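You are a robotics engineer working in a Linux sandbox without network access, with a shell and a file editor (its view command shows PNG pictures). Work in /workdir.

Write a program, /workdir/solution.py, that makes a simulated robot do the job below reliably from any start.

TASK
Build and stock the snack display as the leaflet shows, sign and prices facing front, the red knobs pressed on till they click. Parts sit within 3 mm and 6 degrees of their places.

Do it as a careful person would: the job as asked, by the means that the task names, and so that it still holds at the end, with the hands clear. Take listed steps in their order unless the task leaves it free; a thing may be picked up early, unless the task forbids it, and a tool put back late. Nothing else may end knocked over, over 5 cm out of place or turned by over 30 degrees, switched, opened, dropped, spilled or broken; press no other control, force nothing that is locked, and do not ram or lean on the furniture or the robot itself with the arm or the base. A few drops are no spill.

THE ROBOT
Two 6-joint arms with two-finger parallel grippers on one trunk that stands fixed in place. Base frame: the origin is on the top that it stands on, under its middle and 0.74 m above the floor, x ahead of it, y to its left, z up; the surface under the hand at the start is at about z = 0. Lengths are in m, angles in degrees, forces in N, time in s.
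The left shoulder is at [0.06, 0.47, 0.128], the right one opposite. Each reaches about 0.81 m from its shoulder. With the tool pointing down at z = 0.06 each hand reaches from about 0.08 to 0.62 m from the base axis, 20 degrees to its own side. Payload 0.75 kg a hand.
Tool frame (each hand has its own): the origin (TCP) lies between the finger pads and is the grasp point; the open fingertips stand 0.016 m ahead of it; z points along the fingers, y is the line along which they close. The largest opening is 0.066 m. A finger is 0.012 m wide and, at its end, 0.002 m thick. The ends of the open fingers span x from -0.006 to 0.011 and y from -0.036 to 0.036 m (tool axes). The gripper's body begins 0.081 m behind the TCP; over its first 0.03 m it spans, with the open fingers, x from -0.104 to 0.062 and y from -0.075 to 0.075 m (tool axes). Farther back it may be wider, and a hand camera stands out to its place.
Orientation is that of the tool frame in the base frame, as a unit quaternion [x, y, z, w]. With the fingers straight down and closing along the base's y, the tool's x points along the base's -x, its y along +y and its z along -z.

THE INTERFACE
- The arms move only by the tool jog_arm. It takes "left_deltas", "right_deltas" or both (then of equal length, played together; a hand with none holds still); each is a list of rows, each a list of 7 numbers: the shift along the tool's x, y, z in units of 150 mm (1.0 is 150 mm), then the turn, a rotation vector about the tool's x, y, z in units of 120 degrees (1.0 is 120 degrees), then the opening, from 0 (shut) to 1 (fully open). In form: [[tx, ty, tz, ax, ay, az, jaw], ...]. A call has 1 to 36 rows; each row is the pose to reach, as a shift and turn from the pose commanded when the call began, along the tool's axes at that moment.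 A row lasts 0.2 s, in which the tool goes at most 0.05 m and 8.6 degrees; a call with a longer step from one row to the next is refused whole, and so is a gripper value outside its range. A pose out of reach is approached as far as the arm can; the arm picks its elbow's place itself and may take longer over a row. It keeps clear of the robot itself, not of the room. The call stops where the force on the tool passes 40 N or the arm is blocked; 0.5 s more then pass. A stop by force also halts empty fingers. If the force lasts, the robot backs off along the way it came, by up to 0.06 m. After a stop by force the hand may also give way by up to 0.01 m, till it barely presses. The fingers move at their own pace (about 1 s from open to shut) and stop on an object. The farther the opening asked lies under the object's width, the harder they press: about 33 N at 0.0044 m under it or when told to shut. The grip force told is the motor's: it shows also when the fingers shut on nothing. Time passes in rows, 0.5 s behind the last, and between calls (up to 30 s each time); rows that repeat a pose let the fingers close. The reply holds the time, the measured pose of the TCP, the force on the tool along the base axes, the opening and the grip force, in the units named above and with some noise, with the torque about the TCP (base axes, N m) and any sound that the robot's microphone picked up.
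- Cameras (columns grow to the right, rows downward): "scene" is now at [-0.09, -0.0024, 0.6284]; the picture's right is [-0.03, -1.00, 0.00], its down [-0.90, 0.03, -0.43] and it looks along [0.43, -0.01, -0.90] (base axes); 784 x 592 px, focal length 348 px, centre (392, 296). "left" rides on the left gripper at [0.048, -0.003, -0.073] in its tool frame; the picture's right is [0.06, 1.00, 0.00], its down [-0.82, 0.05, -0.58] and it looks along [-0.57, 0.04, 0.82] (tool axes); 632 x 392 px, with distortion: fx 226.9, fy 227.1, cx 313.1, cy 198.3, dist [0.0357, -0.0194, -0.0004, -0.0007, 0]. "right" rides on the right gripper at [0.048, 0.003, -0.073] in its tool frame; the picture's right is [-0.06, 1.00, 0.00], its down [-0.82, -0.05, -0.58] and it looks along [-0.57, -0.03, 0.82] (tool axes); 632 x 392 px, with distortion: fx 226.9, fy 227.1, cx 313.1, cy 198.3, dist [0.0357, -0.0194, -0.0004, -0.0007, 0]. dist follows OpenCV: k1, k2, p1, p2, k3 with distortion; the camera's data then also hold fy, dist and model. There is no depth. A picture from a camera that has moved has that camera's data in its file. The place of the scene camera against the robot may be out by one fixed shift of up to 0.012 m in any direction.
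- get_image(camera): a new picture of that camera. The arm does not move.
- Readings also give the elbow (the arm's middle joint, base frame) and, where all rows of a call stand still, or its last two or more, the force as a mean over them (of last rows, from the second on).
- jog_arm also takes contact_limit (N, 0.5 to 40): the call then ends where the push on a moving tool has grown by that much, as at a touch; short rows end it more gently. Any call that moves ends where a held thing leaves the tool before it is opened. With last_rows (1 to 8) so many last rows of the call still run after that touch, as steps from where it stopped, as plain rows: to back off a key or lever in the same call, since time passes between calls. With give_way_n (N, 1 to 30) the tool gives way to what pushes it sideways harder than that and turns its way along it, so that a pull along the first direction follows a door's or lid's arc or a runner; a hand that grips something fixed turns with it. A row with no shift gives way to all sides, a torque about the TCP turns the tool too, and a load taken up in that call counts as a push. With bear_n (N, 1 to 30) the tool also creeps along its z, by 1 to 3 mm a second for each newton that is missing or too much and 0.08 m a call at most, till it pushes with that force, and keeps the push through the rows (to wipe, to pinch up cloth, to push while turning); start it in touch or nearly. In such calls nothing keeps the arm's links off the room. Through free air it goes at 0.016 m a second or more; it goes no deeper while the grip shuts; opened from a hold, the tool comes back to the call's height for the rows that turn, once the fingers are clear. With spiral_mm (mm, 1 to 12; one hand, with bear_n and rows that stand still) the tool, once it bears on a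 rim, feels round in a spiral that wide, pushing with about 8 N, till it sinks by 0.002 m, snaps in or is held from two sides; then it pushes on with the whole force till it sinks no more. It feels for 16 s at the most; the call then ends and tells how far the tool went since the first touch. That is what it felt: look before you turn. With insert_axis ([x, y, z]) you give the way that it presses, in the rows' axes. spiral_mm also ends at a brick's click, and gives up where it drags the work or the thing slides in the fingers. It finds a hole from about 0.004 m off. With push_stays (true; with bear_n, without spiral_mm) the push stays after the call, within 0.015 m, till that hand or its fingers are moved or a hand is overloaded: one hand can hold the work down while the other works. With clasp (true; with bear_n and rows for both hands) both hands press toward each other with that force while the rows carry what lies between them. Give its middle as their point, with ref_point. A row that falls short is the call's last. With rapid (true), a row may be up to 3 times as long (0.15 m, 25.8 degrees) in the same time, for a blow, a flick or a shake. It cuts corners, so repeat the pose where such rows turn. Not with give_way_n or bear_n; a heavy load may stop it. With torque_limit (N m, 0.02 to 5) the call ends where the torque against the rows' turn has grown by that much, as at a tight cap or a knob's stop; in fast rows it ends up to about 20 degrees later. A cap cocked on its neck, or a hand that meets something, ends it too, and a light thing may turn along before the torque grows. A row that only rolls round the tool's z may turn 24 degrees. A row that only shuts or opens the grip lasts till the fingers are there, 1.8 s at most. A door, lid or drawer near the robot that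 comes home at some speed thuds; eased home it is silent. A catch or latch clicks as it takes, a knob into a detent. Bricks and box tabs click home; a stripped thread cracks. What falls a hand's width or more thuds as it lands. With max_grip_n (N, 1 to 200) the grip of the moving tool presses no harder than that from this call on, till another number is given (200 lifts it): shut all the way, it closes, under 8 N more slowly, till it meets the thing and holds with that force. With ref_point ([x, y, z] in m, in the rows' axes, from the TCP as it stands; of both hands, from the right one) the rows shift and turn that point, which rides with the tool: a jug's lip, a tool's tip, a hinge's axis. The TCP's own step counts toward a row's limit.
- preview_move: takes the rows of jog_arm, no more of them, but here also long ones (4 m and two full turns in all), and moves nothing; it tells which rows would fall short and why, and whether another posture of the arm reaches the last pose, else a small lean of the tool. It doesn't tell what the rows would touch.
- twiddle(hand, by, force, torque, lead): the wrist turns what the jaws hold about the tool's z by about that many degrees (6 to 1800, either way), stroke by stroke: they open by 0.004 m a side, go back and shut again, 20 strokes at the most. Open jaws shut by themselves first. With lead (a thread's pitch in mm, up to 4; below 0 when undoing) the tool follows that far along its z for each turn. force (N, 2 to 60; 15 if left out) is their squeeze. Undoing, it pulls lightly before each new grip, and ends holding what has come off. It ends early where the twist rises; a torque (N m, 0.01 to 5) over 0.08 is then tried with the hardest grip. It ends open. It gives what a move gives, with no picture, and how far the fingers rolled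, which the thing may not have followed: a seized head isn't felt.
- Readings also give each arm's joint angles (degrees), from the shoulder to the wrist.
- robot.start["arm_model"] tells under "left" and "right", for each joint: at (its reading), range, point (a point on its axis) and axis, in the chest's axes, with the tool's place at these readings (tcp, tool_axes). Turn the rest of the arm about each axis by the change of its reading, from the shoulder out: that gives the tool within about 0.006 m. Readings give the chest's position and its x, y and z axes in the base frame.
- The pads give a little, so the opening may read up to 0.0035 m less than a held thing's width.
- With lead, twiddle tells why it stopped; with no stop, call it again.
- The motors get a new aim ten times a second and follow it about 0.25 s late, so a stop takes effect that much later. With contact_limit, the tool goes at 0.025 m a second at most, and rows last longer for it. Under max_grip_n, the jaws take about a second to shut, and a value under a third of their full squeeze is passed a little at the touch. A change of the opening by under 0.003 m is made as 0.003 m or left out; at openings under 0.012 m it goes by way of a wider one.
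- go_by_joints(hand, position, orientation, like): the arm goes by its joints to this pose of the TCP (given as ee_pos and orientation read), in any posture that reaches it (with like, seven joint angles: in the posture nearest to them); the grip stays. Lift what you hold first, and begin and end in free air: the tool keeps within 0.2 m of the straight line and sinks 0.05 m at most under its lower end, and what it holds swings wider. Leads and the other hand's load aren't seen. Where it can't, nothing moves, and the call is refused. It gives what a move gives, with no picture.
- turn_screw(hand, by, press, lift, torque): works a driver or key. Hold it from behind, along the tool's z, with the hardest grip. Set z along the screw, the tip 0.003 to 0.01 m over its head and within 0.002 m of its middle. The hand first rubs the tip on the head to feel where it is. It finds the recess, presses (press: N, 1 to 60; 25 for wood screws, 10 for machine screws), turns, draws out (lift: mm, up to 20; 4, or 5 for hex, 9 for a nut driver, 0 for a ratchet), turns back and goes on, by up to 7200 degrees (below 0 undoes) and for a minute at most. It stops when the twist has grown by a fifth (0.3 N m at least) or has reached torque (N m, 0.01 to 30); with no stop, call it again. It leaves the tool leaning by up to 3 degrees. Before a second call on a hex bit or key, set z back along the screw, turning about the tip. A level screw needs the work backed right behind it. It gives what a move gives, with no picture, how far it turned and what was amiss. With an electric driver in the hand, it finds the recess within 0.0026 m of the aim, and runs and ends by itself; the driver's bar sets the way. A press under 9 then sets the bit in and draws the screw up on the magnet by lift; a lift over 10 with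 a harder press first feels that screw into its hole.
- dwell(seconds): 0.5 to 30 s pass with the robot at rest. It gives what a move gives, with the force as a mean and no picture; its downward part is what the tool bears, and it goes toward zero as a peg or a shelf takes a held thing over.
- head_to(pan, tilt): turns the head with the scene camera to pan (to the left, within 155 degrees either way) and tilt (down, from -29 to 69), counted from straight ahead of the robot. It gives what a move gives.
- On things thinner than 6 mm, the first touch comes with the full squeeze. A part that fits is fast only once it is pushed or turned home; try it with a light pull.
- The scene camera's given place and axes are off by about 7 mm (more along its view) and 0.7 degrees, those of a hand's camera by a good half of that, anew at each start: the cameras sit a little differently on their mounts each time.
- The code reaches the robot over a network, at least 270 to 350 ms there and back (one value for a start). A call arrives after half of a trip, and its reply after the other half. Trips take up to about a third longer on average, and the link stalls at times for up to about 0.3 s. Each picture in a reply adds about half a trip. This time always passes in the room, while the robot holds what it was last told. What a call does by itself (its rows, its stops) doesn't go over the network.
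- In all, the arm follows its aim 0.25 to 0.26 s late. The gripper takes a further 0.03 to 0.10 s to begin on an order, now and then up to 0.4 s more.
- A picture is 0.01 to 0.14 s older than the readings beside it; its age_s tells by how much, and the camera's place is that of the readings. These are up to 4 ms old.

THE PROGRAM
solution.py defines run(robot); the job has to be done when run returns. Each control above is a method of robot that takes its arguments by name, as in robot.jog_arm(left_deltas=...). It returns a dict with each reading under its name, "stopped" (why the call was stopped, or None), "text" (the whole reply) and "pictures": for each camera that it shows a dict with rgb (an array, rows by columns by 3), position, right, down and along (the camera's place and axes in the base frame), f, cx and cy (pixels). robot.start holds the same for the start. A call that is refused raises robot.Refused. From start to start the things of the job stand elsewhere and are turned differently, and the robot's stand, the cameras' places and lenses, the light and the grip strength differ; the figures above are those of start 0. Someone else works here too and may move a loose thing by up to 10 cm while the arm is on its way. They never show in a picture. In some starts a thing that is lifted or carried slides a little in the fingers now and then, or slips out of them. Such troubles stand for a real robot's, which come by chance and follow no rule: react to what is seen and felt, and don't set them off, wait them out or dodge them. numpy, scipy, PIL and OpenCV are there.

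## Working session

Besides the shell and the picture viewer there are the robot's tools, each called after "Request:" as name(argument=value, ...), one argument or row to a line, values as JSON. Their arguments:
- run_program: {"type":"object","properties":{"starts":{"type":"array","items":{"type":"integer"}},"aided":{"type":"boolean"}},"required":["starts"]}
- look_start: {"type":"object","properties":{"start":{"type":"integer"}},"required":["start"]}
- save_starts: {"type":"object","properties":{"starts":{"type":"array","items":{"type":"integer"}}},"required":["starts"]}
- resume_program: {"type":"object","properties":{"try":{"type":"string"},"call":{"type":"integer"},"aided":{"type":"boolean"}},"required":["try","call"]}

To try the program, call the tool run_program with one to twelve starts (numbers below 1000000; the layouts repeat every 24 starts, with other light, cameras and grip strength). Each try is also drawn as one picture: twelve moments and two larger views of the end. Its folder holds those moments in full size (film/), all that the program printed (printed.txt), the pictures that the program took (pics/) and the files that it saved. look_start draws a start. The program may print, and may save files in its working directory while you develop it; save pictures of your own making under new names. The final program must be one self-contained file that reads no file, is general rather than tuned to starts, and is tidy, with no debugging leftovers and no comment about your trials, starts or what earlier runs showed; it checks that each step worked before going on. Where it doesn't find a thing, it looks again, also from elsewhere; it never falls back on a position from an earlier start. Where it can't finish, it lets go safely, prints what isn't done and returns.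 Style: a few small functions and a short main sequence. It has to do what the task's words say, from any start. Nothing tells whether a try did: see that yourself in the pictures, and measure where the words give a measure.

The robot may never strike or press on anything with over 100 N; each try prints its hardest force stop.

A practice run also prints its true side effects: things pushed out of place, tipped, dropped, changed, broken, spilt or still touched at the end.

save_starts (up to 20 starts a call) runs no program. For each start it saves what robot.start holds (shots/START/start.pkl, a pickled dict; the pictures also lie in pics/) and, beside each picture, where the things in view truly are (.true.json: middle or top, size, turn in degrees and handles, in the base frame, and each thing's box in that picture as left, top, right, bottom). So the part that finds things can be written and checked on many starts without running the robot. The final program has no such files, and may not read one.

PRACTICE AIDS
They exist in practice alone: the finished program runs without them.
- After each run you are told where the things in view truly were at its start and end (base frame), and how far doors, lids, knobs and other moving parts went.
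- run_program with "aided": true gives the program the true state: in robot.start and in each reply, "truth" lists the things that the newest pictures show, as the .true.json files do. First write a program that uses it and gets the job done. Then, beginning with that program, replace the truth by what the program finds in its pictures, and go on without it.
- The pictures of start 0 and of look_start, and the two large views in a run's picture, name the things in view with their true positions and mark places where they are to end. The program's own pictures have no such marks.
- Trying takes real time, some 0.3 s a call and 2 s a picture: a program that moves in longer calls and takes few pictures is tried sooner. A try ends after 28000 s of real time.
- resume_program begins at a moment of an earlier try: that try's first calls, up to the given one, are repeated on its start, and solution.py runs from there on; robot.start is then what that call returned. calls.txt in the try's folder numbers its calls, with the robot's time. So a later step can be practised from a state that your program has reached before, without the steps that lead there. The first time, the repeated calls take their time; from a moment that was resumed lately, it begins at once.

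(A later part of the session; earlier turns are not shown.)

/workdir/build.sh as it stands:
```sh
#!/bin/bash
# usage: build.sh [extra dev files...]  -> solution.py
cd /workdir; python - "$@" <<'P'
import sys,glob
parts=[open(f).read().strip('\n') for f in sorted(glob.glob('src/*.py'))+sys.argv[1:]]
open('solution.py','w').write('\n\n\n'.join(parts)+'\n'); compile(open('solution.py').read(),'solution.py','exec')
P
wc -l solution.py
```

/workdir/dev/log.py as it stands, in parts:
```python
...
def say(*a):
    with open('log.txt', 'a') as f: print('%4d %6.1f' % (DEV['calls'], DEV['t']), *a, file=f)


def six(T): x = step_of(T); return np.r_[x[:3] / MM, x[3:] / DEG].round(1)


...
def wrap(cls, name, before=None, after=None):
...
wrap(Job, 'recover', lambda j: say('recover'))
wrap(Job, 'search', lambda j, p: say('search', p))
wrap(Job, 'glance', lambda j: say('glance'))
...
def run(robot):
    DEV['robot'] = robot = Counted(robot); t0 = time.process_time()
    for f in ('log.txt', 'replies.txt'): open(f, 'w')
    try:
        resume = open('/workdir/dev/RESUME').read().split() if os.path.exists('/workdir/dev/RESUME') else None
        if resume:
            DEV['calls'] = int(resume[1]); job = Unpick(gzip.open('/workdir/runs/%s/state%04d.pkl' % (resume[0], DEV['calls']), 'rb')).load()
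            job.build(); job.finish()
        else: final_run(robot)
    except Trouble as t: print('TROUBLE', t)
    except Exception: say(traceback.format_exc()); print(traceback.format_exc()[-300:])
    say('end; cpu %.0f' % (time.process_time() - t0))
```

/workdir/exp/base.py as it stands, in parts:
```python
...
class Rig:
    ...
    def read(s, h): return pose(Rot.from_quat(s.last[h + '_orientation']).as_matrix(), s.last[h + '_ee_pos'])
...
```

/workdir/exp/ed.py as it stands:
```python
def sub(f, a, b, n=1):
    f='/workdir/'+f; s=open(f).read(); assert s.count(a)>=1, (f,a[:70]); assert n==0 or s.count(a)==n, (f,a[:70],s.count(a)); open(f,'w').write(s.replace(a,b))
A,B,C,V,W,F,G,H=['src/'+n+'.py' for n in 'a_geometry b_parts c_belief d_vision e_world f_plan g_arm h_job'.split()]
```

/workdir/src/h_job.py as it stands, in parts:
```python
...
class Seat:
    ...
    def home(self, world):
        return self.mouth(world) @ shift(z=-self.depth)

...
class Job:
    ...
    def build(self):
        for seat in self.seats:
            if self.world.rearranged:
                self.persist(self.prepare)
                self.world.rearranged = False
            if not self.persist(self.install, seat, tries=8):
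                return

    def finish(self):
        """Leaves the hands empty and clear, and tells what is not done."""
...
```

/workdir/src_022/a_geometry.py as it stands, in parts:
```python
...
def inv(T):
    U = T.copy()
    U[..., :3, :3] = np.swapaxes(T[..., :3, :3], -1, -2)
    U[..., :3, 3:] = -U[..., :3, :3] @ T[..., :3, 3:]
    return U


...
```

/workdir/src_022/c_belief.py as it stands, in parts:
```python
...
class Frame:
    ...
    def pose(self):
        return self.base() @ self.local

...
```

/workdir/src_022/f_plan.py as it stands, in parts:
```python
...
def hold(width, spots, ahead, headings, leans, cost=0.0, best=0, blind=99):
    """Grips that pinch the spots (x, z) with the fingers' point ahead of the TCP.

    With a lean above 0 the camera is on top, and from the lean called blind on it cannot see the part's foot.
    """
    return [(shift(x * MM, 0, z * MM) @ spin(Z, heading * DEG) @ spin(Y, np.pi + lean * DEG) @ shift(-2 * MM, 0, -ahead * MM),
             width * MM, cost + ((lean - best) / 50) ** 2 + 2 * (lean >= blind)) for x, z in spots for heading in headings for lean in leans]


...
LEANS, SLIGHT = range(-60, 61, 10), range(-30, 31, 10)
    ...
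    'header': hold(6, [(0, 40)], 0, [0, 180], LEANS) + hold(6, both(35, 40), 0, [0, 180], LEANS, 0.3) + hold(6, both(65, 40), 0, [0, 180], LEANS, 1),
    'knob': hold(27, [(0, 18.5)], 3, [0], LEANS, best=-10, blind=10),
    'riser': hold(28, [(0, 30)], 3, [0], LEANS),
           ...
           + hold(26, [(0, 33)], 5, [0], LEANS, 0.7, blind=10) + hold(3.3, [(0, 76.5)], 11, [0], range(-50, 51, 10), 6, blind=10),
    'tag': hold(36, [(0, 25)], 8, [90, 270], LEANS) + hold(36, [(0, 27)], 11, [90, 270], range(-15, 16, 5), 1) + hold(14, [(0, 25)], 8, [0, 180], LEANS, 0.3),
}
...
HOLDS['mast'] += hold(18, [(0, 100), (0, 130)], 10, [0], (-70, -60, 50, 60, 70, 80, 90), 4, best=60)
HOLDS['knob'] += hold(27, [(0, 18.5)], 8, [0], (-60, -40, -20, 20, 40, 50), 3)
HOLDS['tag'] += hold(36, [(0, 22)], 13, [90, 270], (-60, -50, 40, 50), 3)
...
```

View /workdir/v/a.jpg

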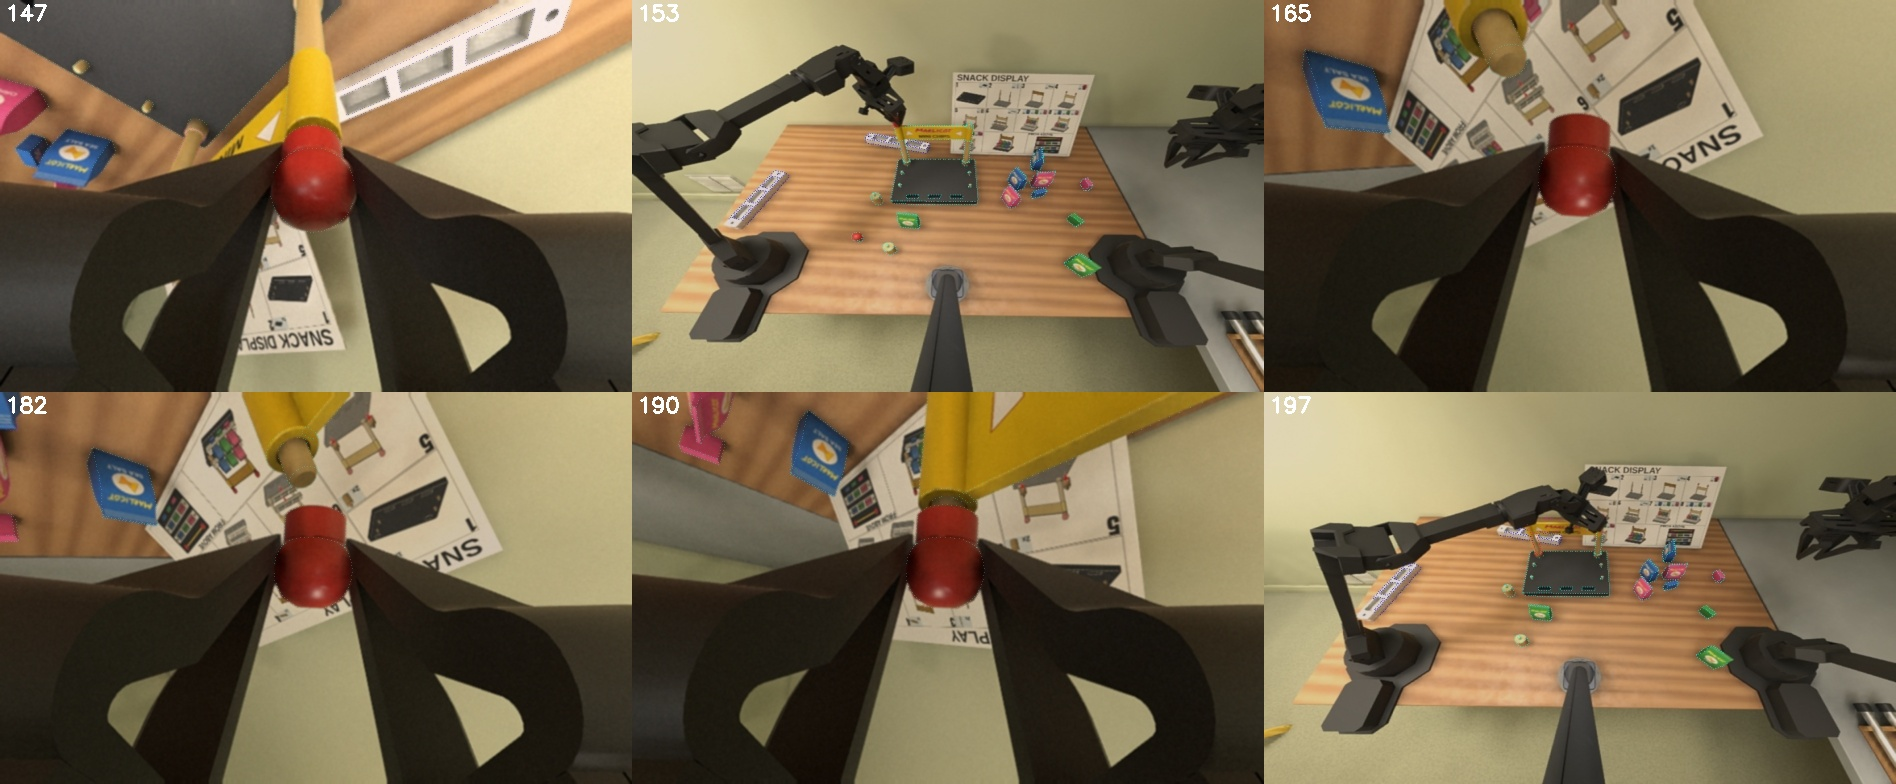

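```bash
cd /workdir && cat exp/z.py | cut -c1-200; python exp/z.py 022_start38 683 689 694 714
```

```text
"""python exp/z.py RUN n:x0,y0,x1,y1 ... zoomed overlays, after tracking"""
exec(open('/workdir/exp/st.py').read())
import sys
def draw(w,p,parts,k=4):
    im=cv2.resize(np.clip(p.rgb[:,:,::-1],0,255).astype('u1'),None,fx=k,fy=k,interpolation=cv2.INTER_CUBIC)
    for a in parts:
        for u in w.outline(p,a).pixels: cv2.circle(im,tuple(np.round((u+.5)*k-.5).astype(int)),1,(255,255,0),-1)
    return im
def crop(w,p,a,k=4,size=(150,200)):
    im=draw(w,p,[a],k); c=p.project(carry(inv(p.camera.pose()),a.middle()[None]))[0]
    x0=int(np.clip(c[0]-size[0]/2,0,632-size[0])); y0=int(np.clip(c[1]-size[1]/2,0,392-size[1]))
    return im[y0*k:(y0+size[1])*k,x0*k:(x0+size[0])*k]
if __name__=='__main__':
    ims=[]
    for n in sys.argv[2:]:
        w,p,s=shot(sys.argv[1],int(n)); w.track(p,s); a=[x for x in s if x.kind in('bag','tag')][0]
        ims.append(crop(w,p,a,3))
    cv2.imwrite('/workdir/v/a.jpg',np.hstack(ims))
```

View /workdir/v/a.jpg

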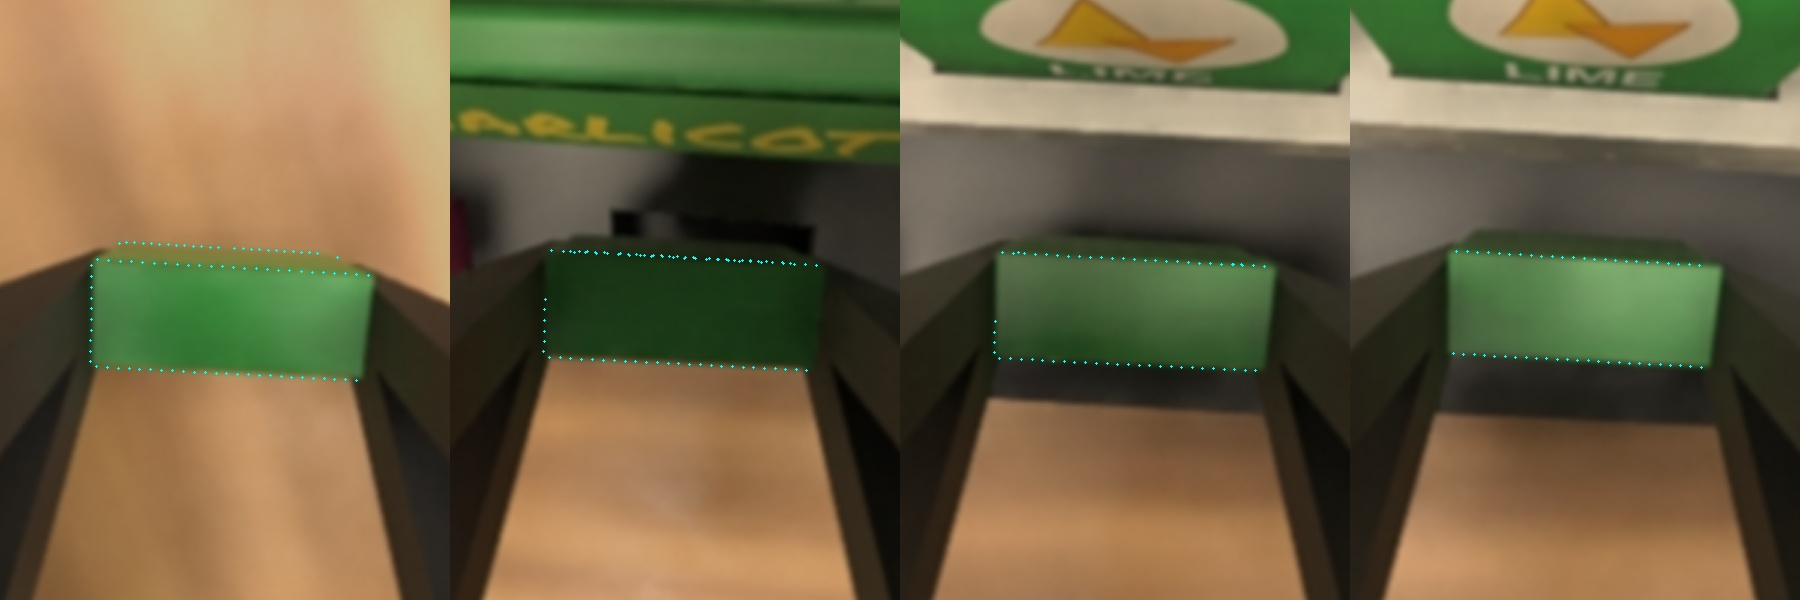

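```bash
cd /workdir && python exp/ins.py 022 mast shelf | grep -vE "^(header|knob|riser|bag|tag)"; python exp/ins.py 022 bag | grep "^  " | awk '{k=$6" "$7; n[k]++; r[k]+=$(NF-1-($NF=="FAIL")); if ($(NF-1-($NF=="FAIL"))>1) print} END {for (k in n) print k, n[k], r[k]}' | sort
```

```text
mast 24 first 17 fail 0 rolls 36
   36 36 left mas r w18@0,130 50 0.1 r0.49 60 30 78 48 66 84 | 1 2 
   36 61 right ma r w18@0,130 50 0.2 r0.49 42 30 78 48 56 92 | 1 3 
   37 123 left mas r w18@0,130 50 0.2 r0.45 61 23 88 -53 49 -98 | 3 8 
   37 181 right ma r w18@0,130 50 0.2 r0.38 52 10 107 61 49 82 | 1 2 
   38 75 right ma r w18@0,130 50 0.1 r0.49 29 29 78 48 70 85 | 1 2 
   40 65 right ma r w18@0,130 50 0.1 r0.46 52 25 84 -51 65 -84 | 3 11 
   42 66 right ma r w18@0,130 50 0.1 r0.49 31 31 76 56 61 94 | 2 4 
   44 76 left mas r w18@0,130 50 0.2 r0.46 50 24 87 52 79 72 | 3 7 
   45 79 right ma r w18@0,130 50 0.1 r0.52 35 36 66 52 60 102 | 1 4 
   46 82 right ma r w18@0,130 50 0.2 r0.44 46 20 93 47 72 74 | 4 7 
   47 67 right ma r w18@0,130 50 0.1 r0.50 33 32 74 54 58 97 | 1 4 
   38 47 left mas l w18@0,130 60 0.4 r0.48 56 27 80 -53 61 -90 | 1 3 
   39 43 left mas r w18@0,130 60 0.1 r0.49 47 32 78 73 52 85 | 1 4 
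   39 73 right ma r w18@0,130 60 0.5 r0.56 41 48 49 45 33 130 | 2 5 
   40 37 left mas r w18@0,130 60 0.2 r0.52 40 38 68 64 41 100 | 1 3 
   41 86 right ma r w18@0,130 60 0.1 r0.49 35 32 80 71 42 90 | 1 3 
   42 37 left mas r w18@0,130 60 0.7 r0.57 51 51 45 42 32 135 | 1 4 
   43 39 left mas l w18@0,130 60 0.4 r0.44 55 23 94 -69 59 -76 | 2 5 
   43 78 right ma r w18@0,130 60 0.1 r0.50 32 34 76 66 55 87 | 1 2 
   44 123 right ma l w18@0,130 60 0.3 r0.35 29 9 116 60 83 54 | 1 2 
   45 51 left mas l w18@0,130 60 0.5 r0.44 55 23 95 -68 65 -74 | 1 2 
   46 57 left mas l w18@0,130 60 0.3 r0.54 43 43 59 55 43 104 | 1 2 
   47 42 left mas l w18@0,130 60 0.2 r0.40 22 16 104 70 51 73 | 1 2 
   41 57 left mas l w18@0,130 70 0.8 r0.47 12 30 88 73 82 64 | 1 2 
shelf 24 first 21 fail 0 rolls 28
   36 313 upper sh r w13@-33,27 30 3.3 r0.40 58 15 102 8 34 154 | 1 2 
   41 304 upper sh l w13@-33,27 30 1.6 r0.50 59 32 74 -27 62 -102 | 2 4 
   44 342 upper sh l w13@-33,27 30 2.0 r0.52 47 36 68 22 99 42 | 1 3 
   46 328 upper sh l w13@-33,27 30 1.7 r0.48 53 29 79 20 54 129 | 1 2 
   44 316 lower sh l w13@-33,28 10 1.5 r0.51 48 35 72 8 81 42 | 1 2 
   46 299 lower sh l w13@-33,28 10 1.2 r0.48 54 30 82 5 62 136 | 1 3 
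   37 379 upper sh l w13@33,27 30 1.6 r0.48 48 29 79 28 54 118 | 1 2 
   38 403 upper sh l w13@33,27 30 1.6 r0.49 58 31 76 -25 58 -115 | 1 2 
   39 328 upper sh r w13@33,27 30 1.7 r0.51 46 35 69 30 56 128 | 1 4 
   40 357 upper sh l w13@33,27 30 2.0 r0.55 65 45 52 -32 67 -113 | 1 2 
   42 320 upper sh l w13@33,27 30 1.9 r0.45 58 23 89 -30 53 -101 | 1 3 
   43 322 upper sh l w13@33,27 30 1.6 r0.46 57 25 88 -36 54 -108 | 1 2 
   45 305 upper sh l w13@33,27 30 1.6 r0.43 55 20 95 -33 50 -111 | 1 4 
   47 309 upper sh l w13@33,27 30 1.6 r0.45 60 23 90 -36 54 -105 | 1 2 
   38 375 lower sh l w13@33,28 0 1.2 r0.52 55 37 66 4 76 -132 | 1 2 
   41 275 lower sh l w13@33,28 10 1.1 r0.45 53 23 90 -4 60 -116 | 1 2 
   42 266 lower sh l w13@33,28 10 1.4 r0.45 57 25 89 -6 58 -114 | 3 11 
   37 351 lower sh l w40@0,21 0 1.1 r0.49 54 32 77 -1 70 47 | 1 2 
   43 294 lower sh l w40@0,21 0 1.1 r0.51 55 37 71 -4 73 -36 | 1 2 
   45 276 lower sh l w40@0,21 0 1.1 r0.49 53 32 79 -1 70 -41 | 1 2 
   47 283 lower sh l w40@0,21 0 1.1 r0.50 57 34 74 -4 71 -33 | 1 2 
   36 269 lower sh r w40@2,20 30 1.6 r0.47 51 32 86 23 77 56 | 1 2 
   40 326 lower sh l w40@2,21 20 1.5 r0.55 59 45 56 7 60 142 | 1 4 
   39 272 lower sh l w40@35,20 30 2.3 r0.56 64 48 52 -23 66 -106 | 2 5 
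   39 383 upper pi r w52@0,75 -30 2.5 r0.49 48 28 70 29 59 -47 | 2 4 
   39 455 lower gr r w52@0,60 -40 1.8 r0.47 35 29 86 58 47 -84 | 4 14 
   40 507 lower pi r w52@0,75 -30 2.6 r0.51 68 34 67 -32 68 79 | 3 10 
   41 396 upper bl r w52@0,74 -40 3.0 r0.53 63 37 60 -37 66 68 | 2 5 
   42 349 upper gr l w52@0,60 -30 0.5 r0.47 64 26 81 -41 59 87 | 2 4 
   46 401 upper pi l w52@0,74 -40 3.4 r0.51 42 34 66 38 56 -70 | 2 5 
   46 439 upper bl l w52@0,75 -30 2.2 r0.42 53 16 95 42 40 -70 | 4 8 
   47 339 upper gr r w52@0,49 -40 1.7 r0.53 72 38 63 -56 62 98 | 8 24 FAIL
w52@0,49 -30 1 1
w52@0,49 -40 1 8
w52@0,60 -30 8 9
w52@0,60 -40 1 4
w52@0,61 -20 6 6
w52@0,61 10 2 2
w52@0,73 -50 1 1
w52@0,74 -40 7 9
w52@0,75 -30 28 34
w52@0,76 -10 3 3
w52@0,76 -20 4 4
w52@0,76 0 2 2
w52@0,76 10 9 9
```

```bash
cd /workdir && awk '$1>=330 && $1<=372' runs/022_start47/log.txt | cut -c1-175 ; python exp/z.py 022_start47 339 342 345 350
```

```text
 330  754.4    grip 66.0 -> 65.9 0.1 tool moved [-0.6 -0.1  1.4]
 332  759.9    look green_bag:okW(e0.85 p0.96 s4 n155 d4.0/0.7)
 334  763.5    look green_bag:ok(e0.77 p0.92 s3 n207 d0.8/0.2)
 336  769.4    approached [-1.3  0.3 -1.5 -0.3  0.2 -0.1] in 2
 337  771.7    grip 0.0 -> 48.3 7.3 tool moved [0.3 0.1 0.2]
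 339  773.9    look green_bag:ok(e0.73 p0.80 s10 n213 d3.2/2.8)
 339  773.9    in hand [-0.3  3.  -3.9  3.   0.1  0.2]
 339  773.9 insert [-4.5  4.5 11.6 16.5  7.5  0. ]
 341  784.5    look plinth:unseen shelf:ok(e0.87 p1.00 s1 n437 d1.0/0.3) green_bag:ok(e0.70 p0.90 s0 n213 d0.2/0.2)
 341  784.5    probed [-19.7, -8.8, 22.9, 19.7, 7.0, -0.1] F [-1.3, -1.0, -1.3] came over
 342  788.4    probed [-6.2, 7.2, 20.1, 16.8, 7.8, -0.3] F [-1.2, -4.3, -1.7] lined up False
 344  790.1    look plinth:unseen shelf:ok(e0.84 p1.00 s1 n421 d0.4/0.2) green_bag:ok(e0.68 p0.89 s0 n213 d0.1/0.2)
 344  790.1    probed [-5.6, 3.8, 13.8, 16.6, 7.5, -0.1] F [-2.0, -6.0, -0.7] lined up False
 346  793.8    look plinth:unseen shelf:ok(e0.81 p1.00 s1 n457 d0.2/0.1) green_bag:ok(e0.67 p0.90 s0 n213 d0.1/0.2)
 346  793.8    probed [-4.9, 4.3, 9.2, 16.2, 7.7, 0.2] F [-1.5, -4.4, -2.1] lined up False
 348  797.4    look plinth:unseen shelf:ok(e0.84 p1.00 s0 n397 d0.3/0.1) green_bag:ok(e0.70 p0.89 s0 n213 d0.1/0.2)
 348  797.4    probed [-3.4, 6.6, 14.3, 16.2, 7.3, -0.0] F [-0.8, -5.1, -1.3] lined up False
 350  800.7    look plinth:unseen shelf:ok(e0.83 p1.00 s0 n422 d0.2/0.1) green_bag:ok(e0.68 p0.90 s0 n213 d0.0/0.1)
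 350  800.7    roll [-3.5,2.2,14.8]
 350  800.7    probed [-3.8, 2.7, 14.6, 13.7, 6.9, 0.1] F [-3.1, -7.4, -1.0] rolled False
 352  804.5    look plinth:unseen shelf:ok(e0.82 p1.00 s0 n427 d0.2/0.0) green_bag:ok(e0.69 p0.90 s0 n213 d0.1/0.1)
 352  804.5    probed [-4.4, 5.7, 11.1, 16.3, 7.4, -0.3] F [-2.2, -6.7, -1.8] lined up True
 358  813.1    look plinth:unseen shelf:okW(e0.72 p0.98 s8 n598 d0.9/1.5) green_bag:okW(e0.80 p0.94 s2 n180 d5.8/6.7)
 358  813.1    roll [-3.4,2.7,9.2] [0.1,1.1,3.1] [2.0,-0.5,0.5] [0.8,-0.7,-0.9] [-0.5,0.4,-3.3]
 358  813.1    probed [-0.9, -2.5, -1.3, -7.5, 0.1, 0.9] F [-4.4, -9.3, 2.5] rolled False
 359  818.2    probed [-4.6, -4.9, 13.0, -16.6, 6.5, -0.1] F [4.0, 9.1, 1.0] lined up True
 361  820.0    look plinth:ok(e0.98 p0.77 s1 n28 d0.4/0.2) shelf:ok(e0.79 p0.71 s7 n578 d0.5/0.6) green_bag:ok(e0.76 p0.89 s1 n180 d0.5/0.5)
 361  820.0    probed [-4.4, -5.4, 6.0, -16.9, 7.6, 0.2] F [5.3, 10.6, 0.8] lined up False
 363  823.2    look plinth:ok(e0.93 p0.91 s0 n25 d0.2/0.0) shelf:ok(e0.85 p0.81 s1 n488 d0.2/0.1) green_bag:ok(e0.76 p0.89 s0 n180 d0.1/0.2)
 363  823.2    probed [-5.0, -4.3, 18.3, -16.4, 8.0, -0.3] F [4.6, 8.5, 2.8] lined up False
 365  826.3    look plinth:ok(e0.98 p0.94 s0 n26 d0.1/0.0) shelf:ok(e0.81 p0.74 s1 n542 d0.3/0.1) green_bag:ok(e0.75 p0.92 s0 n180 d0.1/0.1)
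 365  826.3    probed [-5.4, -4.6, 10.0, -16.8, 7.3, 0.1] F [4.9, 8.1, 2.0] lined up True
 371  834.7    look plinth:unseen shelf:ok(e0.77 p1.00 s2 n589 d0.7/0.3) green_bag:ok(e0.81 p0.85 s2 n141 d1.1/0.6)
 371  834.7    roll [-2.6,-3.9,1.1] [-0.5,-0.9,2.2] [1.0,0.9,-1.6] [2.0,0.3,-5.2] [2.7,-0.0,-4.2]
 371  834.7    probed [2.0, 2.1, -4.6, 1.5, -0.0, 0.1] F [0.6, 2.5, 1.5] rolled TrueTraceback (most recent call last):
  File "/workdir/exp/z.py", line 16, in <module>
    w,p,s=shot(sys.argv[1],int(n)); w.track(p,s); a=[x for x in s if x.kind in('bag','tag')][0]
          ~~~~^^^^^^^^^^^^^^^^^^^^
  File "<string>", line 19, in shot
    binary_file = GzipFile(filename, gz_mode, compresslevel)
    fileobj = self.myfileobj = builtins.open(filename, mode or 'rb')
                               ~~~~~~~~~~~~~^^^^^^^^^^^^^^^^^^^^^^^^
FileNotFoundError: [Errno 2] No such file or directory: '/workdir/runs/022_start47/w0342.pkl'
```

```bash
cd /workdir && awk '$1>371 && $1<=440' runs/022_start47/log.txt | grep -vE "lined up" | cut -c1-165 | grep -vE "look.*plinth" ; python exp/z.py 022_start47 339 352 358 371
```

```text
 375  841.2    probed [-1.0, 2.0, -8.0, 0.9, 0.8, 0.1] F [-3.1, -8.2, -1.0] sunk False
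 386  859.5    roll [-3.3,-4.1,1.2] [-0.6,-1.0,2.7] [1.0,1.1,-0.8] [0.3,1.7,2.6]
 386  859.5    probed [0.3, 2.8, 2.6, -3.2, 2.0, -0.0] F [2.9, 6.2, 2.6] rolled False
 399  880.8    roll [-2.6,3.3,6.1] [-1.5,0.9,1.3] [-0.2,-1.6,-0.4] [-1.3,-1.4,-1.6] [-1.9,-0.2,-2.8]
 399  880.8    probed [-2.4, -2.0, -2.8, -2.8, 0.5, 0.5] F [-3.1, -8.8, 1.8] rolled False
 407  895.2    roll [-4.3,2.9,13.4]
 407  895.2    probed [-4.5, 3.8, 12.8, 8.4, 4.2, 0.6] F [-4.2, -8.2, -1.0] rolled False
 414  907.7    roll [-3.5,2.6,16.5]
 414  907.7    probed [-4.1, 3.2, 16.3, 13.6, 6.8, -0.3] F [-2.5, -7.5, -0.3] rolled False
 420  917.8    roll [-3.2,3.9,15.4]
 420  917.8    probed [-3.6, 4.5, 15.2, 13.8, 6.8, 0.3] F [-3.2, -6.9, -1.7] rolled False
 420  917.8 TROUBLE in run : the green bag does not go in
 420  917.8 recover
 421  921.8 glance
 422  921.8    look
 423  928.0 glance
 424  928.0    look
 424  928.0 set down
 426  935.1    look green_bag:ok(e0.74 p0.90 s0 n214 d0.1/0.3)
 427  938.6    approached [ 0.3  0.4  0.9 -0.3  0.1  0.1] in 1
 429  941.5    grip 66.0 -> 65.9 0.1 tool moved [ 0.2  0.9 -1.9]
 431  943.8    look green_bag:ok(e0.78 p0.91 s2 n206 d2.3/0.2)
 431  943.8 ===== upper green bag
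 431  943.8 glance
 432  943.8    look
 433  955.1 pick green bag [173.  -2.  40.] left w52@0,61 lean-20 cost1.0
 434  956.8    grip 66.0 -> 65.7 0.1 tool moved [0.3 0.2 1.1]
 437  964.6    look green_bag:ok(e0.89 p0.98 s8 n162 d2.1/0.3)
 439  970.5    approached [ 1.6 -0.6  1.2  0.1 -0.2 -0. ] in 2
 440  972.8    grip 0.0 -> 48.3 3.3 tool moved [0.1 0.6 0.2]
```

View /workdir/v/a.jpg

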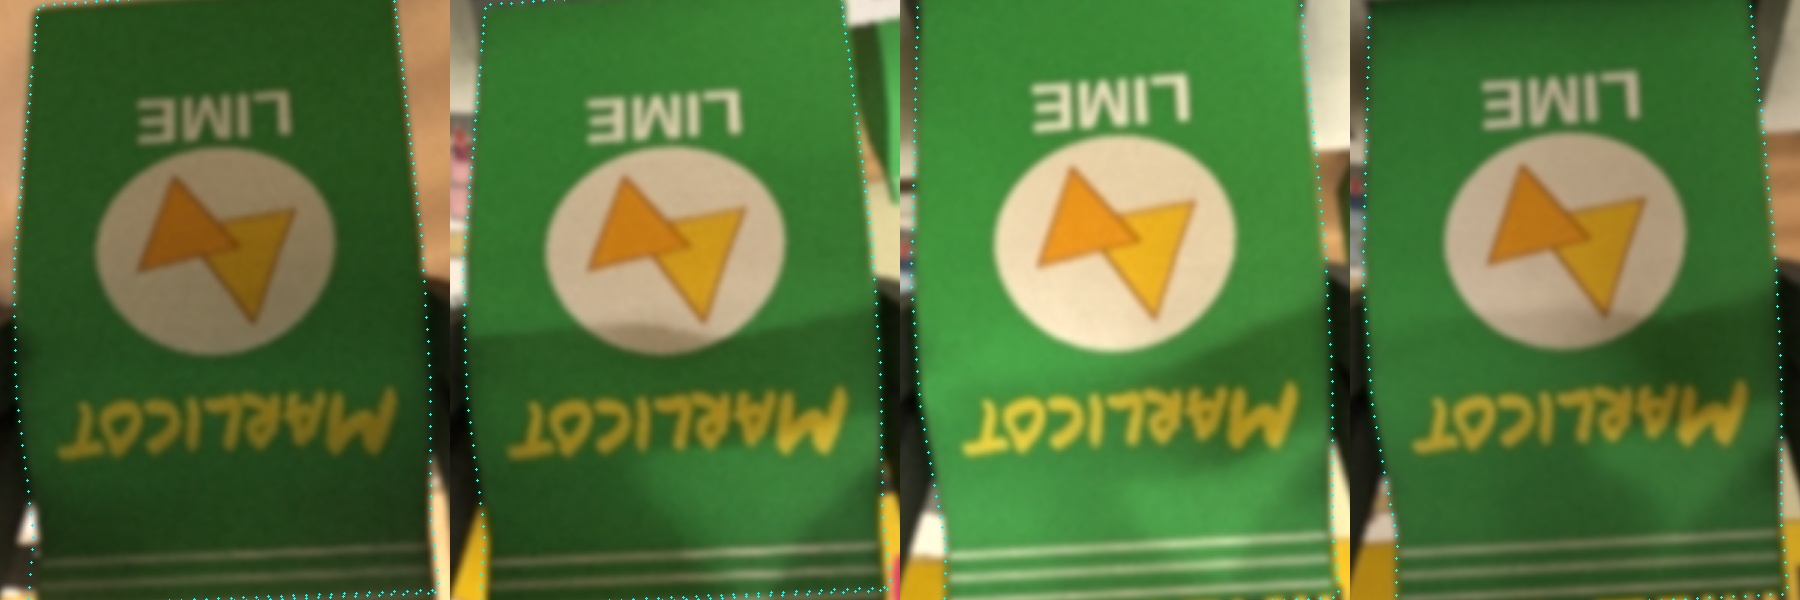

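```bash
cd /workdir && cat runs/022_start*/log.txt | grep -A1 " roll " | grep -vE "^--" | paste - - | awk '{n=0; for(i=4;i<=NF;i++){ if ($i ~ /^\[.*\]$/ && $i ~ /,/ && $(i+1)!="F") n++; else break}; print n, $NF}' | sort | uniq -c; grep -hE " roll \[[^ ]*\]$" runs/022_start*/log.txt | cut -c1-60 | tr -s ' ' | tr '\n' ';'; echo; cat runs/022_start*/log.txt | grep "sunk" | awk '{print $NF}' | sort | uniq -c
```

```text
     15 1 False
      2 3 False
     35 4 False
     50 5 False
    221 5 True
 244 625.4 roll [0.6,-2.8,13.1]; 241 580.3 roll [-1.1,-1.7,14.5]; 195 477.8 roll [-1.4,-2.2,12.2]; 170 398.6 roll [-0.2,-2.7,13.9]; 192 443.6 roll [-0.4,-2.4,11.4]; 200 455.6 roll [-0.8,-2.9,14.1]; 209 470.8 roll [-3.6,-0.9,11.1]; 215 480.4 roll [-2.9,-0.9,13.0]; 662 1409.1 roll [-3.9,-2.5,11.8]; 195 478.4 roll [-0.6,-2.5,13.7]; 191 469.4 roll [0.4,-4.1,14.0]; 350 800.7 roll [-3.5,2.2,14.8]; 407 895.2 roll [-4.3,2.9,13.4]; 414 907.7 roll [-3.5,2.6,16.5]; 420 917.8 roll [-3.2,3.9,15.4];
      5 False
    192 True
```

```bash
cd /workdir && L=runs/022_start40/log.txt; awk '$1>=112 && $1<=150' $L | cut -c1-190 | head -40; echo ...; awk '$1>=688 && $1<=725' $L | cut -c1-190; grep -E "^#(125|698) " runs/022_start40/replies.txt | grep -oE "^#[0-9]+ jog_arm \{[^}]*\} \{'stopped': [^,]*|'(left|right)_ee_pos': \[[^]]*\]|'heard[^,]*"
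```

```text
 112  258.1    look plinth:ok(e0.83 p1.00 s1 n122 d0.9/0.2) mast:ok(e0.55 p0.76 s3 n199 d7.7/1.1)
 112  258.1    sits [ 0.5  1.8 -6.4  1.4 -0.1  0. ] True
 112  258.1 ===== header
 112  258.1 glance
 113  258.1    look
 115  269.3 pick header [442. 239.  27.] left w6@0,40 lean10 cost4.3 to [0.21 0.1 ]
 116  271.2    grip 20.0 -> 20.0 0.0 tool moved [0.3 0.2 0.8]
 118  275.1    look header:ok(e0.87 p0.59 s4 n304 d1.9/0.2)
 120  278.2    look header:ok(e0.88 p0.66 s1 n257 d0.4/0.1)
 121  281.8    approached [-0.  -0.  -0.7  0.   0.  -0.3] in 1
 122  283.3    grip 0.0 -> 5.1 27.2 tool moved [ 0.7  0.1 -0.2]
 124  285.4    look header:ok(e0.74 p0.87 s1 n362 d0.7/0.4)
 124  285.4    in hand [ 0.4  0.3 -0.7  0.3 -0.   0.2]
 124  285.4 set down
 125  289.6    reply {'stopped': 'stopped in row 11 (left hand): the held thing left the tool; the commanded pose is now the measured one', 'stopped in row 11 (left hand)'
 125  289.6 TROUBLE in must_follow : the header has slipped out of the fingers
 125  289.6 recover
 127  293.9    grip 20.0 -> 20.0 0.0 tool moved [ 0.1 -0.   0.1]
 127  293.9 glance
 128  293.9    look
 128  293.9    detect header 0.82 [441. 210.  27.] up [-0. -0.  1.]
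 129  299.1 glance
 130  299.1    look
 130  299.1 search header
 132  303.4    vote header 0.57
 132  303.4    look header:ok(e0.93 p0.64 s6 n330 d1.8/0.2)
 132  303.4    detect header 0 [441. 209.  28.] up [ 0. -0.  1.]
 132  303.4 ===== header
 132  303.4 glance
 133  303.4    look
 135  308.8    vote header 1.5
 135  308.8    look header:ok(e0.89 p0.67 s4 n332 d0.7/0.4)
 135  308.8 pick header [441. 209.  27.] left w6@35,40 lean-30 cost4.5 to [0.14 0.05]
 136  312.9    grip 20.0 -> 20.0 0.0 tool moved [ 0.1 -0.2  0.8]
 138  318.0    look header:ok(e0.75 p0.62 s0 n297 d0.4/0.1)
 140  321.2    vote pink tag 0.17
 140  321.2    look header:ok(e0.78 p0.73 s2 n306 d0.7/0.0)
 141  325.1    approached [-1.2  1.1 -1.  -0.1 -0.   0. ] in 1
 142  326.6    grip 0.0 -> 5.1 26.6 tool moved [0.3 0.  0.2]
 144  328.6    vote pink tag 0.11
...
 688 1448.6    look
 688 1448.6 pick blue tag [ 240. -402.   16.] right w36@0,32 lean30 cost4.2 to [ 0.32 -0.29]
 689 1453.6    grip 50.0 -> 48.9 0.0 tool moved [-1.5  0.   0.2]
 691 1460.9    vote blue tag 1.04
 691 1460.9    look blue_tag:ok(e0.94 p0.63 s1 n71 d0.9/0.2)
 693 1464.5    look blue_tag:ok(e0.82 p0.67 s0 n97 d0.4/0.0)
 694 1467.7    approached [ 0.3 -1.1 -0.1  0.  -0.2  0.1] in 1
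 695 1469.3    grip 0.0 -> 34.8 27.5 tool moved [-0.2  0.5 -0. ]
 697 1471.4    look blue_tag:ok(e0.91 p0.99 s1 n61 d0.9/0.1)
 697 1471.4    in hand [-0.   0.7 -0.8 -0.3  0.  -0.1]
 697 1471.4 set down
 698 1477.9    reply {'stopped': 'stopped in row 22 (right hand): the held thing left the tool; the commanded pose is now the measured one', 'stopped in row 22 (right hand
 698 1477.9 TROUBLE in must_follow : the blue tag has slipped out of the fingers
 698 1477.9 recover
 700 1482.4    grip 50.0 -> 50.2 0.0 tool moved [0. 0. 0.]
 700 1482.4 glance
 701 1482.4    look
 701 1482.4    detect blue tag 0.76 [ 321. -293.   16.] up [0. 0. 1.]
 702 1487.4 glance
 703 1487.4    look
 703 1487.4 search blue tag
 705 1491.4    look blue_tag:okW(e0.57 p0.78 s1 n68 d2.2/1.4)
 705 1491.4    vote blue tag -1.5
 705 1491.4    detect blue tag 0.92 [ 328. -299.    7.] up [-0. -1.  0.]
 705 1491.4 ===== blue tag
 705 1491.4 glance
 706 1491.4    look
 706 1491.4 pick blue tag [ 328. -298.    7.] right w36@0,29 lean-60 cost6.4 to [ 0.42 -0.22]
 707 1497.5    grip 50.0 -> 50.2 0.2 tool moved [0.8 0.7 0.9]
 709 1501.0    vote blue tag 1.5
 709 1501.0    look blue_tag:ok(e0.83 p0.68 s1 n80 d0.8/0.2)
 711 1504.8    vote blue tag 1.5
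 711 1504.8    look blue_tag:ok(e0.71 p0.97 s2 n119 d0.9/0.1)
 712 1508.2    approached [-0.6  0.3 -0.2 -0.2 -0.   0.3] in 1
 713 1509.8    grip 0.0 -> 34.8 27.2 tool moved [ 0.1 -0.1  0.1]
 715 1511.9    look blue_tag:ok(e0.84 p0.97 s1 n72 d1.1/1.1)
 715 1511.9    in hand [ 0.   0.7  0.1  1.  -0.1 -0.1]
 715 1511.9 set down
 718 1521.6    look blue_tag:ok(e0.65 p0.66 s0 n72 d0.3/0.7)
 719 1526.0    approached [-0.2 -0.9 -1.   0.2 -0.2  0.1] in 1
 721 1529.5    grip 50.0 -> 50.0 0.1 tool moved [0.1 0.2 0.2]
 723 1531.6    vote blue tag 1.5
 723 1531.6    look shelf:NO(e0.56 p0.08 s1 n59 d0.3/0.0) blue_tag:ok(e0.82 p0.56 s2 n120 d1.7/0.2)
 723 1531.6 pick blue tag [ 421. -220.   16.] right w36@0,32 lean30 cost1.2
 724 1534.9    grip 50.0 -> 50.0 0.1 tool moved [-0.5 -0.3  0.3]
#125 jog_arm {'left_deltas': 28} {'stopped': 'stopped in row 11 (left hand): the held thing left the tool; the commanded pose is now the measured one'
'left_ee_pos': [0.4259, 0.1842, 0.1446]
'right_ee_pos': [0.2485, -0.4523, 0.2821]
#698 jog_arm {'right_deltas': 22} {'stopped': 'stopped in row 22 (right hand): the held thing left the tool; the commanded pose is now the measured one'
'left_ee_pos': [0.2633, 0.4544, 0.2817]
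'right_ee_pos': [0.3274, -0.2951, 0.1117]
```

```bash
cd /workdir && sed -n 194,199p runs/022_start42/calls.txt | cut -c1-150; ls runs/022_start42/state0*  | tr '\n' ' ' | sed 's/runs\/022_start42\///g'; sed -n 1,50p dev/log.py | cut -c1-220; cat dev/only.py
```

```text
194 444.8 s jog_arm
195 446.3 s jog_arm
196 448.6 s jog_arm
197 449.1 s get_image
198 452.2 s jog_arm
199 457.5 s jog_arm
state0021.pkl state0029.pkl state0057.pkl state0093.pkl state0125.pkl state0152.pkl state0196.pkl state0223.pkl state0254.pkl state0310.pkl state0338.pkl state0376.pkl state0404.pkl state0431.pkl state0476.pkl state0517.pkl state0543.pkl state0589.pkl state0640.pkl # ---- development only
import gzip, os, pickle, sys, time, traceback, functools
np.set_printoptions(suppress=True, linewidth=200, precision=2)
DEV = dict(calls=0, t=0.0, shots=0, job=None)


class Pick(pickle.Pickler):
    def persistent_id(self, o):
        if isinstance(o, type) and globals().get(o.__name__) is o and o.__module__ == Job.__module__: return ('cls', o.__name__)
        if o is DEV.get('robot'): return ('robot', 0)
        if isinstance(o, Shape): return next((('shape', k) for k, s in SHAPES.items() if s is o), None)
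        if isinstance(o, Fit): return ('none', 0)


class Unpick(pickle.Unpickler):
    def persistent_load(self, p):
        return {'cls': lambda: globals()[p[1]], 'robot': lambda: DEV.get('robot'), 'shape': lambda: SHAPES[p[1]], 'none': lambda: None}[p[0]]()


class Counted:
    def __init__(self, robot): self.__dict__.update(robot=robot, start=robot.start, Refused=robot.Refused)

    def __getattr__(self, name):
        def call(**k):
            r = getattr(self.robot, name)(**k); DEV['calls'] += 1; DEV['t'] = r.get('time', DEV['t'])
            if name == 'get_image': DEV['raw'] = r['pictures'][k['camera']]
            if name not in ('get_image', 'preview_move'):
                with open('replies.txt', 'a') as f: f.write('#%d %s %s %s\n' % (DEV['calls'], name, {a: (len(b) if 'deltas' in a else b) for a, b in k.items()}, {a: b for a, b in r.items() if a not in ('text', 'pictures'
                extra = {a: b for a, b in r.items() if b and a not in ('text', 'pictures', 'truth', 'time') and not a.startswith(('left_', 'right_', 'chest', 'head', 'left joints', 'right joints'))}
                if extra: say('   reply', str(extra)[:150])
            return r
        return call


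def say(*a):
    with open('log.txt', 'a') as f: print('%4d %6.1f' % (DEV['calls'], DEV['t']), *a, file=f)


def six(T): x = step_of(T); return np.r_[x[:3] / MM, x[3:] / DEG].round(1)


def gripname(m):
    G = m.grip.pose; p = (G @ shift(x=2 * MM))[:3, 3] / MM
    return '%s w%d@%d,%d lean%d cost%.1f%s' % (m.side, m.grip.width / MM + .5, round(p[0]), round(p[2]), round(np.arctan2(G[2, 0], -G[2, 2]) / DEG), m.cost, '' if m.spot is None else ' to %s' % m.spot[:2, 3])


def wrap(cls, name, before=None, after=None):
    if not hasattr(cls, name): return
    f = getattr(cls, name)

ONLY = dict(line.strip().split(':') for line in open('/workdir/dev/ONLY')) if os.path.exists('/workdir/dev/ONLY') else {}
def only_build(self):
    kinds = ONLY.get(os.getcwd().split('start')[-1], ONLY.get('*', '')).split()
    for seat in self.seats:
        if not seat.part and (any(k in seat.name for k in kinds) or not kinds):
            self.persist(self.install, seat, tries=3)
Job.build = only_build
```

```bash
cd /workdir && cat > /tmp/e4.py <<'EOF'
exec(open('/workdir/exp/ed.py').read())
sub(F, "+ 2 * (lean >= blind))", "+ 3 * (lean >= blind))")
sub(F, "    'knob': hold(27, [(0, 18.5)], 3, [0], LEANS, best=-10, blind=10),", "    'knob': hold(27, [(0, 18.5)], 3, [0], range(-30, 61, 10), best=-10, blind=10) + hold(27, [(0, 18.5)], 3, [0], (-60, -50, -40), 3, best=-10),")
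sub(F, "    'tag': hold(36, [(0, 25)], 8, [90, 270], LEANS) + hold(36, [(0, 27)], 11, [90, 270], range(-15, 16, 5), 1) + hold(14, [(0, 25)], 8, [0, 180], LEANS, 0.3),",
"""    'tag': hold(36, [(0, 25)], 8, [90, 270], LEANS, blind=20) + hold(36, [(0, 27)], 11, [90, 270], range(-15, 11, 5), 0.5)
           + hold(14, [(0, 25)], 8, [0, 180], LEANS, 0.3),""")
sub(F, "HOLDS['knob'] += hold(27, [(0, 18.5)], 8, [0], (-60, -40, -20, 20, 40, 50), 3)", "HOLDS['knob'] += hold(27, [(0, 18.5)], 8, [0], (-60, -40, -20, 20, 40, 50), 4)")
sub('dev/log.py', "            job.build(); job.finish()", "            job.sign = job.seats[2]; job.build(); job.finish()")
sub('dev/log.py', "wrap(Job, 'search',", "wrap(Job, 'leans', None, lambda r, j, p: r and say('   LEANS', six(inv(j.sign.home(j.world)) @ j.sign.part.pose())))\nwrap(Job, 'search',")
EOF
python /tmp/e4.py && echo "022_start42 196" > dev/RESUME && echo "*:riser" > dev/ONLY && ./build.sh dev/only.py dev/log.py
```

```text
2210 solution.py
```

Request:
resume_program(
  try="022_start42",
  call=196,
)

```text
start 42: the program crashed; ended at 449 s after 0 calls; force stops 0; side effects: display ball0 is still touched; display sign is still touched; picture: runs/023_start42/film.png
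truly, at the start (base frame, m): display plinth middle [0.38, 0.043, 0.018], turned -90.0 degrees; riser middle [0.289, 0.216, 0.027], turned 118.0 degrees; bag shelf middle [0.588, 0.192, 0.012], turned -106.0 degrees; pink mini bag middle [0.29, -0.183, 0.04], turned 26.0 degrees; green mini bag middle [0.057, -0.323, 0.04], turned -136.0 degrees; blue mini bag middle [0.368, -0.214, 0.04], turned 24.0 degrees; sign mast middle [0.485, -0.171, 0.104], turned -91.0 degrees; riser middle [0.105, 0.151, 0.027], turned -104.0 degrees; bag shelf middle [0.293, 0.576, 0.012], turned -12.0 degrees; pink mini bag middle [0.369, -0.289, 0.04], turned -87.0 degrees; green mini bag middle [0.197, 0.108, 0.04], turned -96.0 degrees; blue mini bag middle [0.468, -0.295, 0.04], turned 172.0 degrees; sign mast middle [0.435, -0.232, 0.104], turned -63.0 degrees; header sign middle [0.417, 0.344, 0.028], turned -153.0 degrees; pink price tag middle [0.362, -0.433, 0.016], turned 10.0 degrees; green price tag middle [0.21, -0.357, 0.016], turned 32.0 degrees
truly, at the end (base frame, m): display plinth middle [0.38, 0.043, 0.018], turned -90.0 degrees; riser middle [0.289, 0.216, 0.027], turned 118.0 degrees; bag shelf middle [0.588, 0.192, 0.012], turned -106.0 degrees; pink mini bag middle [0.29, -0.183, 0.04], turned 26.0 degrees; green mini bag middle [0.057, -0.323, 0.04], turned -136.0 degrees; blue mini bag middle [0.368, -0.214, 0.04], turned 24.0 degrees; sign mast middle [0.446, -0.052, 0.115], turned 29.0 degrees; riser middle [0.105, 0.151, 0.027], turned -104.0 degrees; bag shelf middle [0.293, 0.576, 0.012], turned -12.0 degrees; pink mini bag middle [0.369, -0.289, 0.04], turned -87.0 degrees; green mini bag middle [0.197, 0.108, 0.04], turned -96.0 degrees; blue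 mini bag middle [0.468, -0.295, 0.04], turned 172.0 degrees; sign mast middle [0.447, 0.144, 0.115], turned -84.0 degrees; header sign middle [0.438, 0.047, 0.178], turned -90.0 degrees; pink price tag middle [0.362, -0.433, 0.016], turned 10.0 degrees; green price tag middle [0.21, -0.357, 0.016], turned 32.0 degrees
Traceback (most recent call last):
  File "solution.py", line 2071, in <module>
    ONLY = dict(line.strip().split(':') for line in open('/workdir/dev/ONLY')) if os.path.exists('/workdir/dev/ONLY') else {}
                                                                                  ^^
NameError: name 'os' is not defined. Did you forget to import 'os'?
```

```bash
cd /workdir && ./build.sh dev/log.py dev/only.py
```

```text
2210 solution.py
```

Request:
resume_program(
  try="022_start42",
  call=196,
)

```text
start 42: the program ran to its end; ended at 635 s after 82 calls; force stops 1, the hardest at 44 N; side effects: none; picture: runs/024_start42/film.png
truly, at the start (base frame, m): display plinth middle [0.38, 0.043, 0.018], turned -90.0 degrees; riser middle [0.289, 0.216, 0.027], turned 118.0 degrees; bag shelf middle [0.588, 0.192, 0.012], turned -106.0 degrees; pink mini bag middle [0.29, -0.183, 0.04], turned 26.0 degrees; green mini bag middle [0.057, -0.323, 0.04], turned -136.0 degrees; blue mini bag middle [0.368, -0.214, 0.04], turned 24.0 degrees; sign mast middle [0.485, -0.171, 0.104], turned -91.0 degrees; riser middle [0.105, 0.151, 0.027], turned -104.0 degrees; bag shelf middle [0.293, 0.576, 0.012], turned -12.0 degrees; pink mini bag middle [0.369, -0.289, 0.04], turned -87.0 degrees; green mini bag middle [0.197, 0.108, 0.04], turned -96.0 degrees; blue mini bag middle [0.468, -0.295, 0.04], turned 172.0 degrees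; sign mast middle [0.435, -0.232, 0.104], turned -63.0 degrees; header sign middle [0.417, 0.344, 0.028], turned -153.0 degrees; pink price tag middle [0.362, -0.433, 0.016], turned 10.0 degrees; green price tag middle [0.21, -0.357, 0.016], turned 32.0 degrees
truly, at the end (base frame, m): display plinth middle [0.38, 0.043, 0.018], turned -90.0 degrees; riser middle [0.404, 0.151, 0.049], turned -48.0 degrees; bag shelf middle [0.588, 0.192, 0.012], turned -106.0 degrees; pink mini bag middle [0.29, -0.183, 0.04], turned 26.0 degrees; green mini bag middle [0.057, -0.323, 0.04], turned -136.0 degrees; blue mini bag middle [0.368, -0.214, 0.04], turned 24.0 degrees; sign mast middle [0.302, -0.047, 0.035], turned 93.0 degrees; riser middle [0.554, 0.364, 0.027], turned -25.0 degrees; bag shelf middle [0.293, 0.576, 0.012], turned -12.0 degrees; pink mini bag middle [0.369, -0.289, 0.04], turned -87.0 degrees; green mini bag middle [0.197, 0.108, 0.04], turned -96.0 degrees; blue mini bag middle [0.468, -0.295, 0.04], turned 172.0 degrees; sign mast middle [0.341, 0.141, 0.041], turned -104.0 degrees; header sign middle [0.258, 0.062, 0.029], turned -102.0 degrees; pink price tag middle [0.362, -0.433, 0.016], turned 10.0 degrees; green price tag middle [0.21, -0.357, 0.016], turned 32.0 degrees
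Trouble: the left arm was stopped in row 16 (left hand): the held thing left the tool; the commanded pose is now the measured one
Trouble: the header is not where it was
Trouble: the header is not where it was
Trouble: the left arm was stopped in row 6 (left hand): the force on the tool passed its limit at 44 N (the readings are from after the stop); the commanded pose is now the measured one
Not in place: right riser, lower shelf, upper shelf, upper green bag, upper pink bag, upper blue bag, lower green bag, lower pink bag, lower blue bag, pink tag, green tag, blue tag
```

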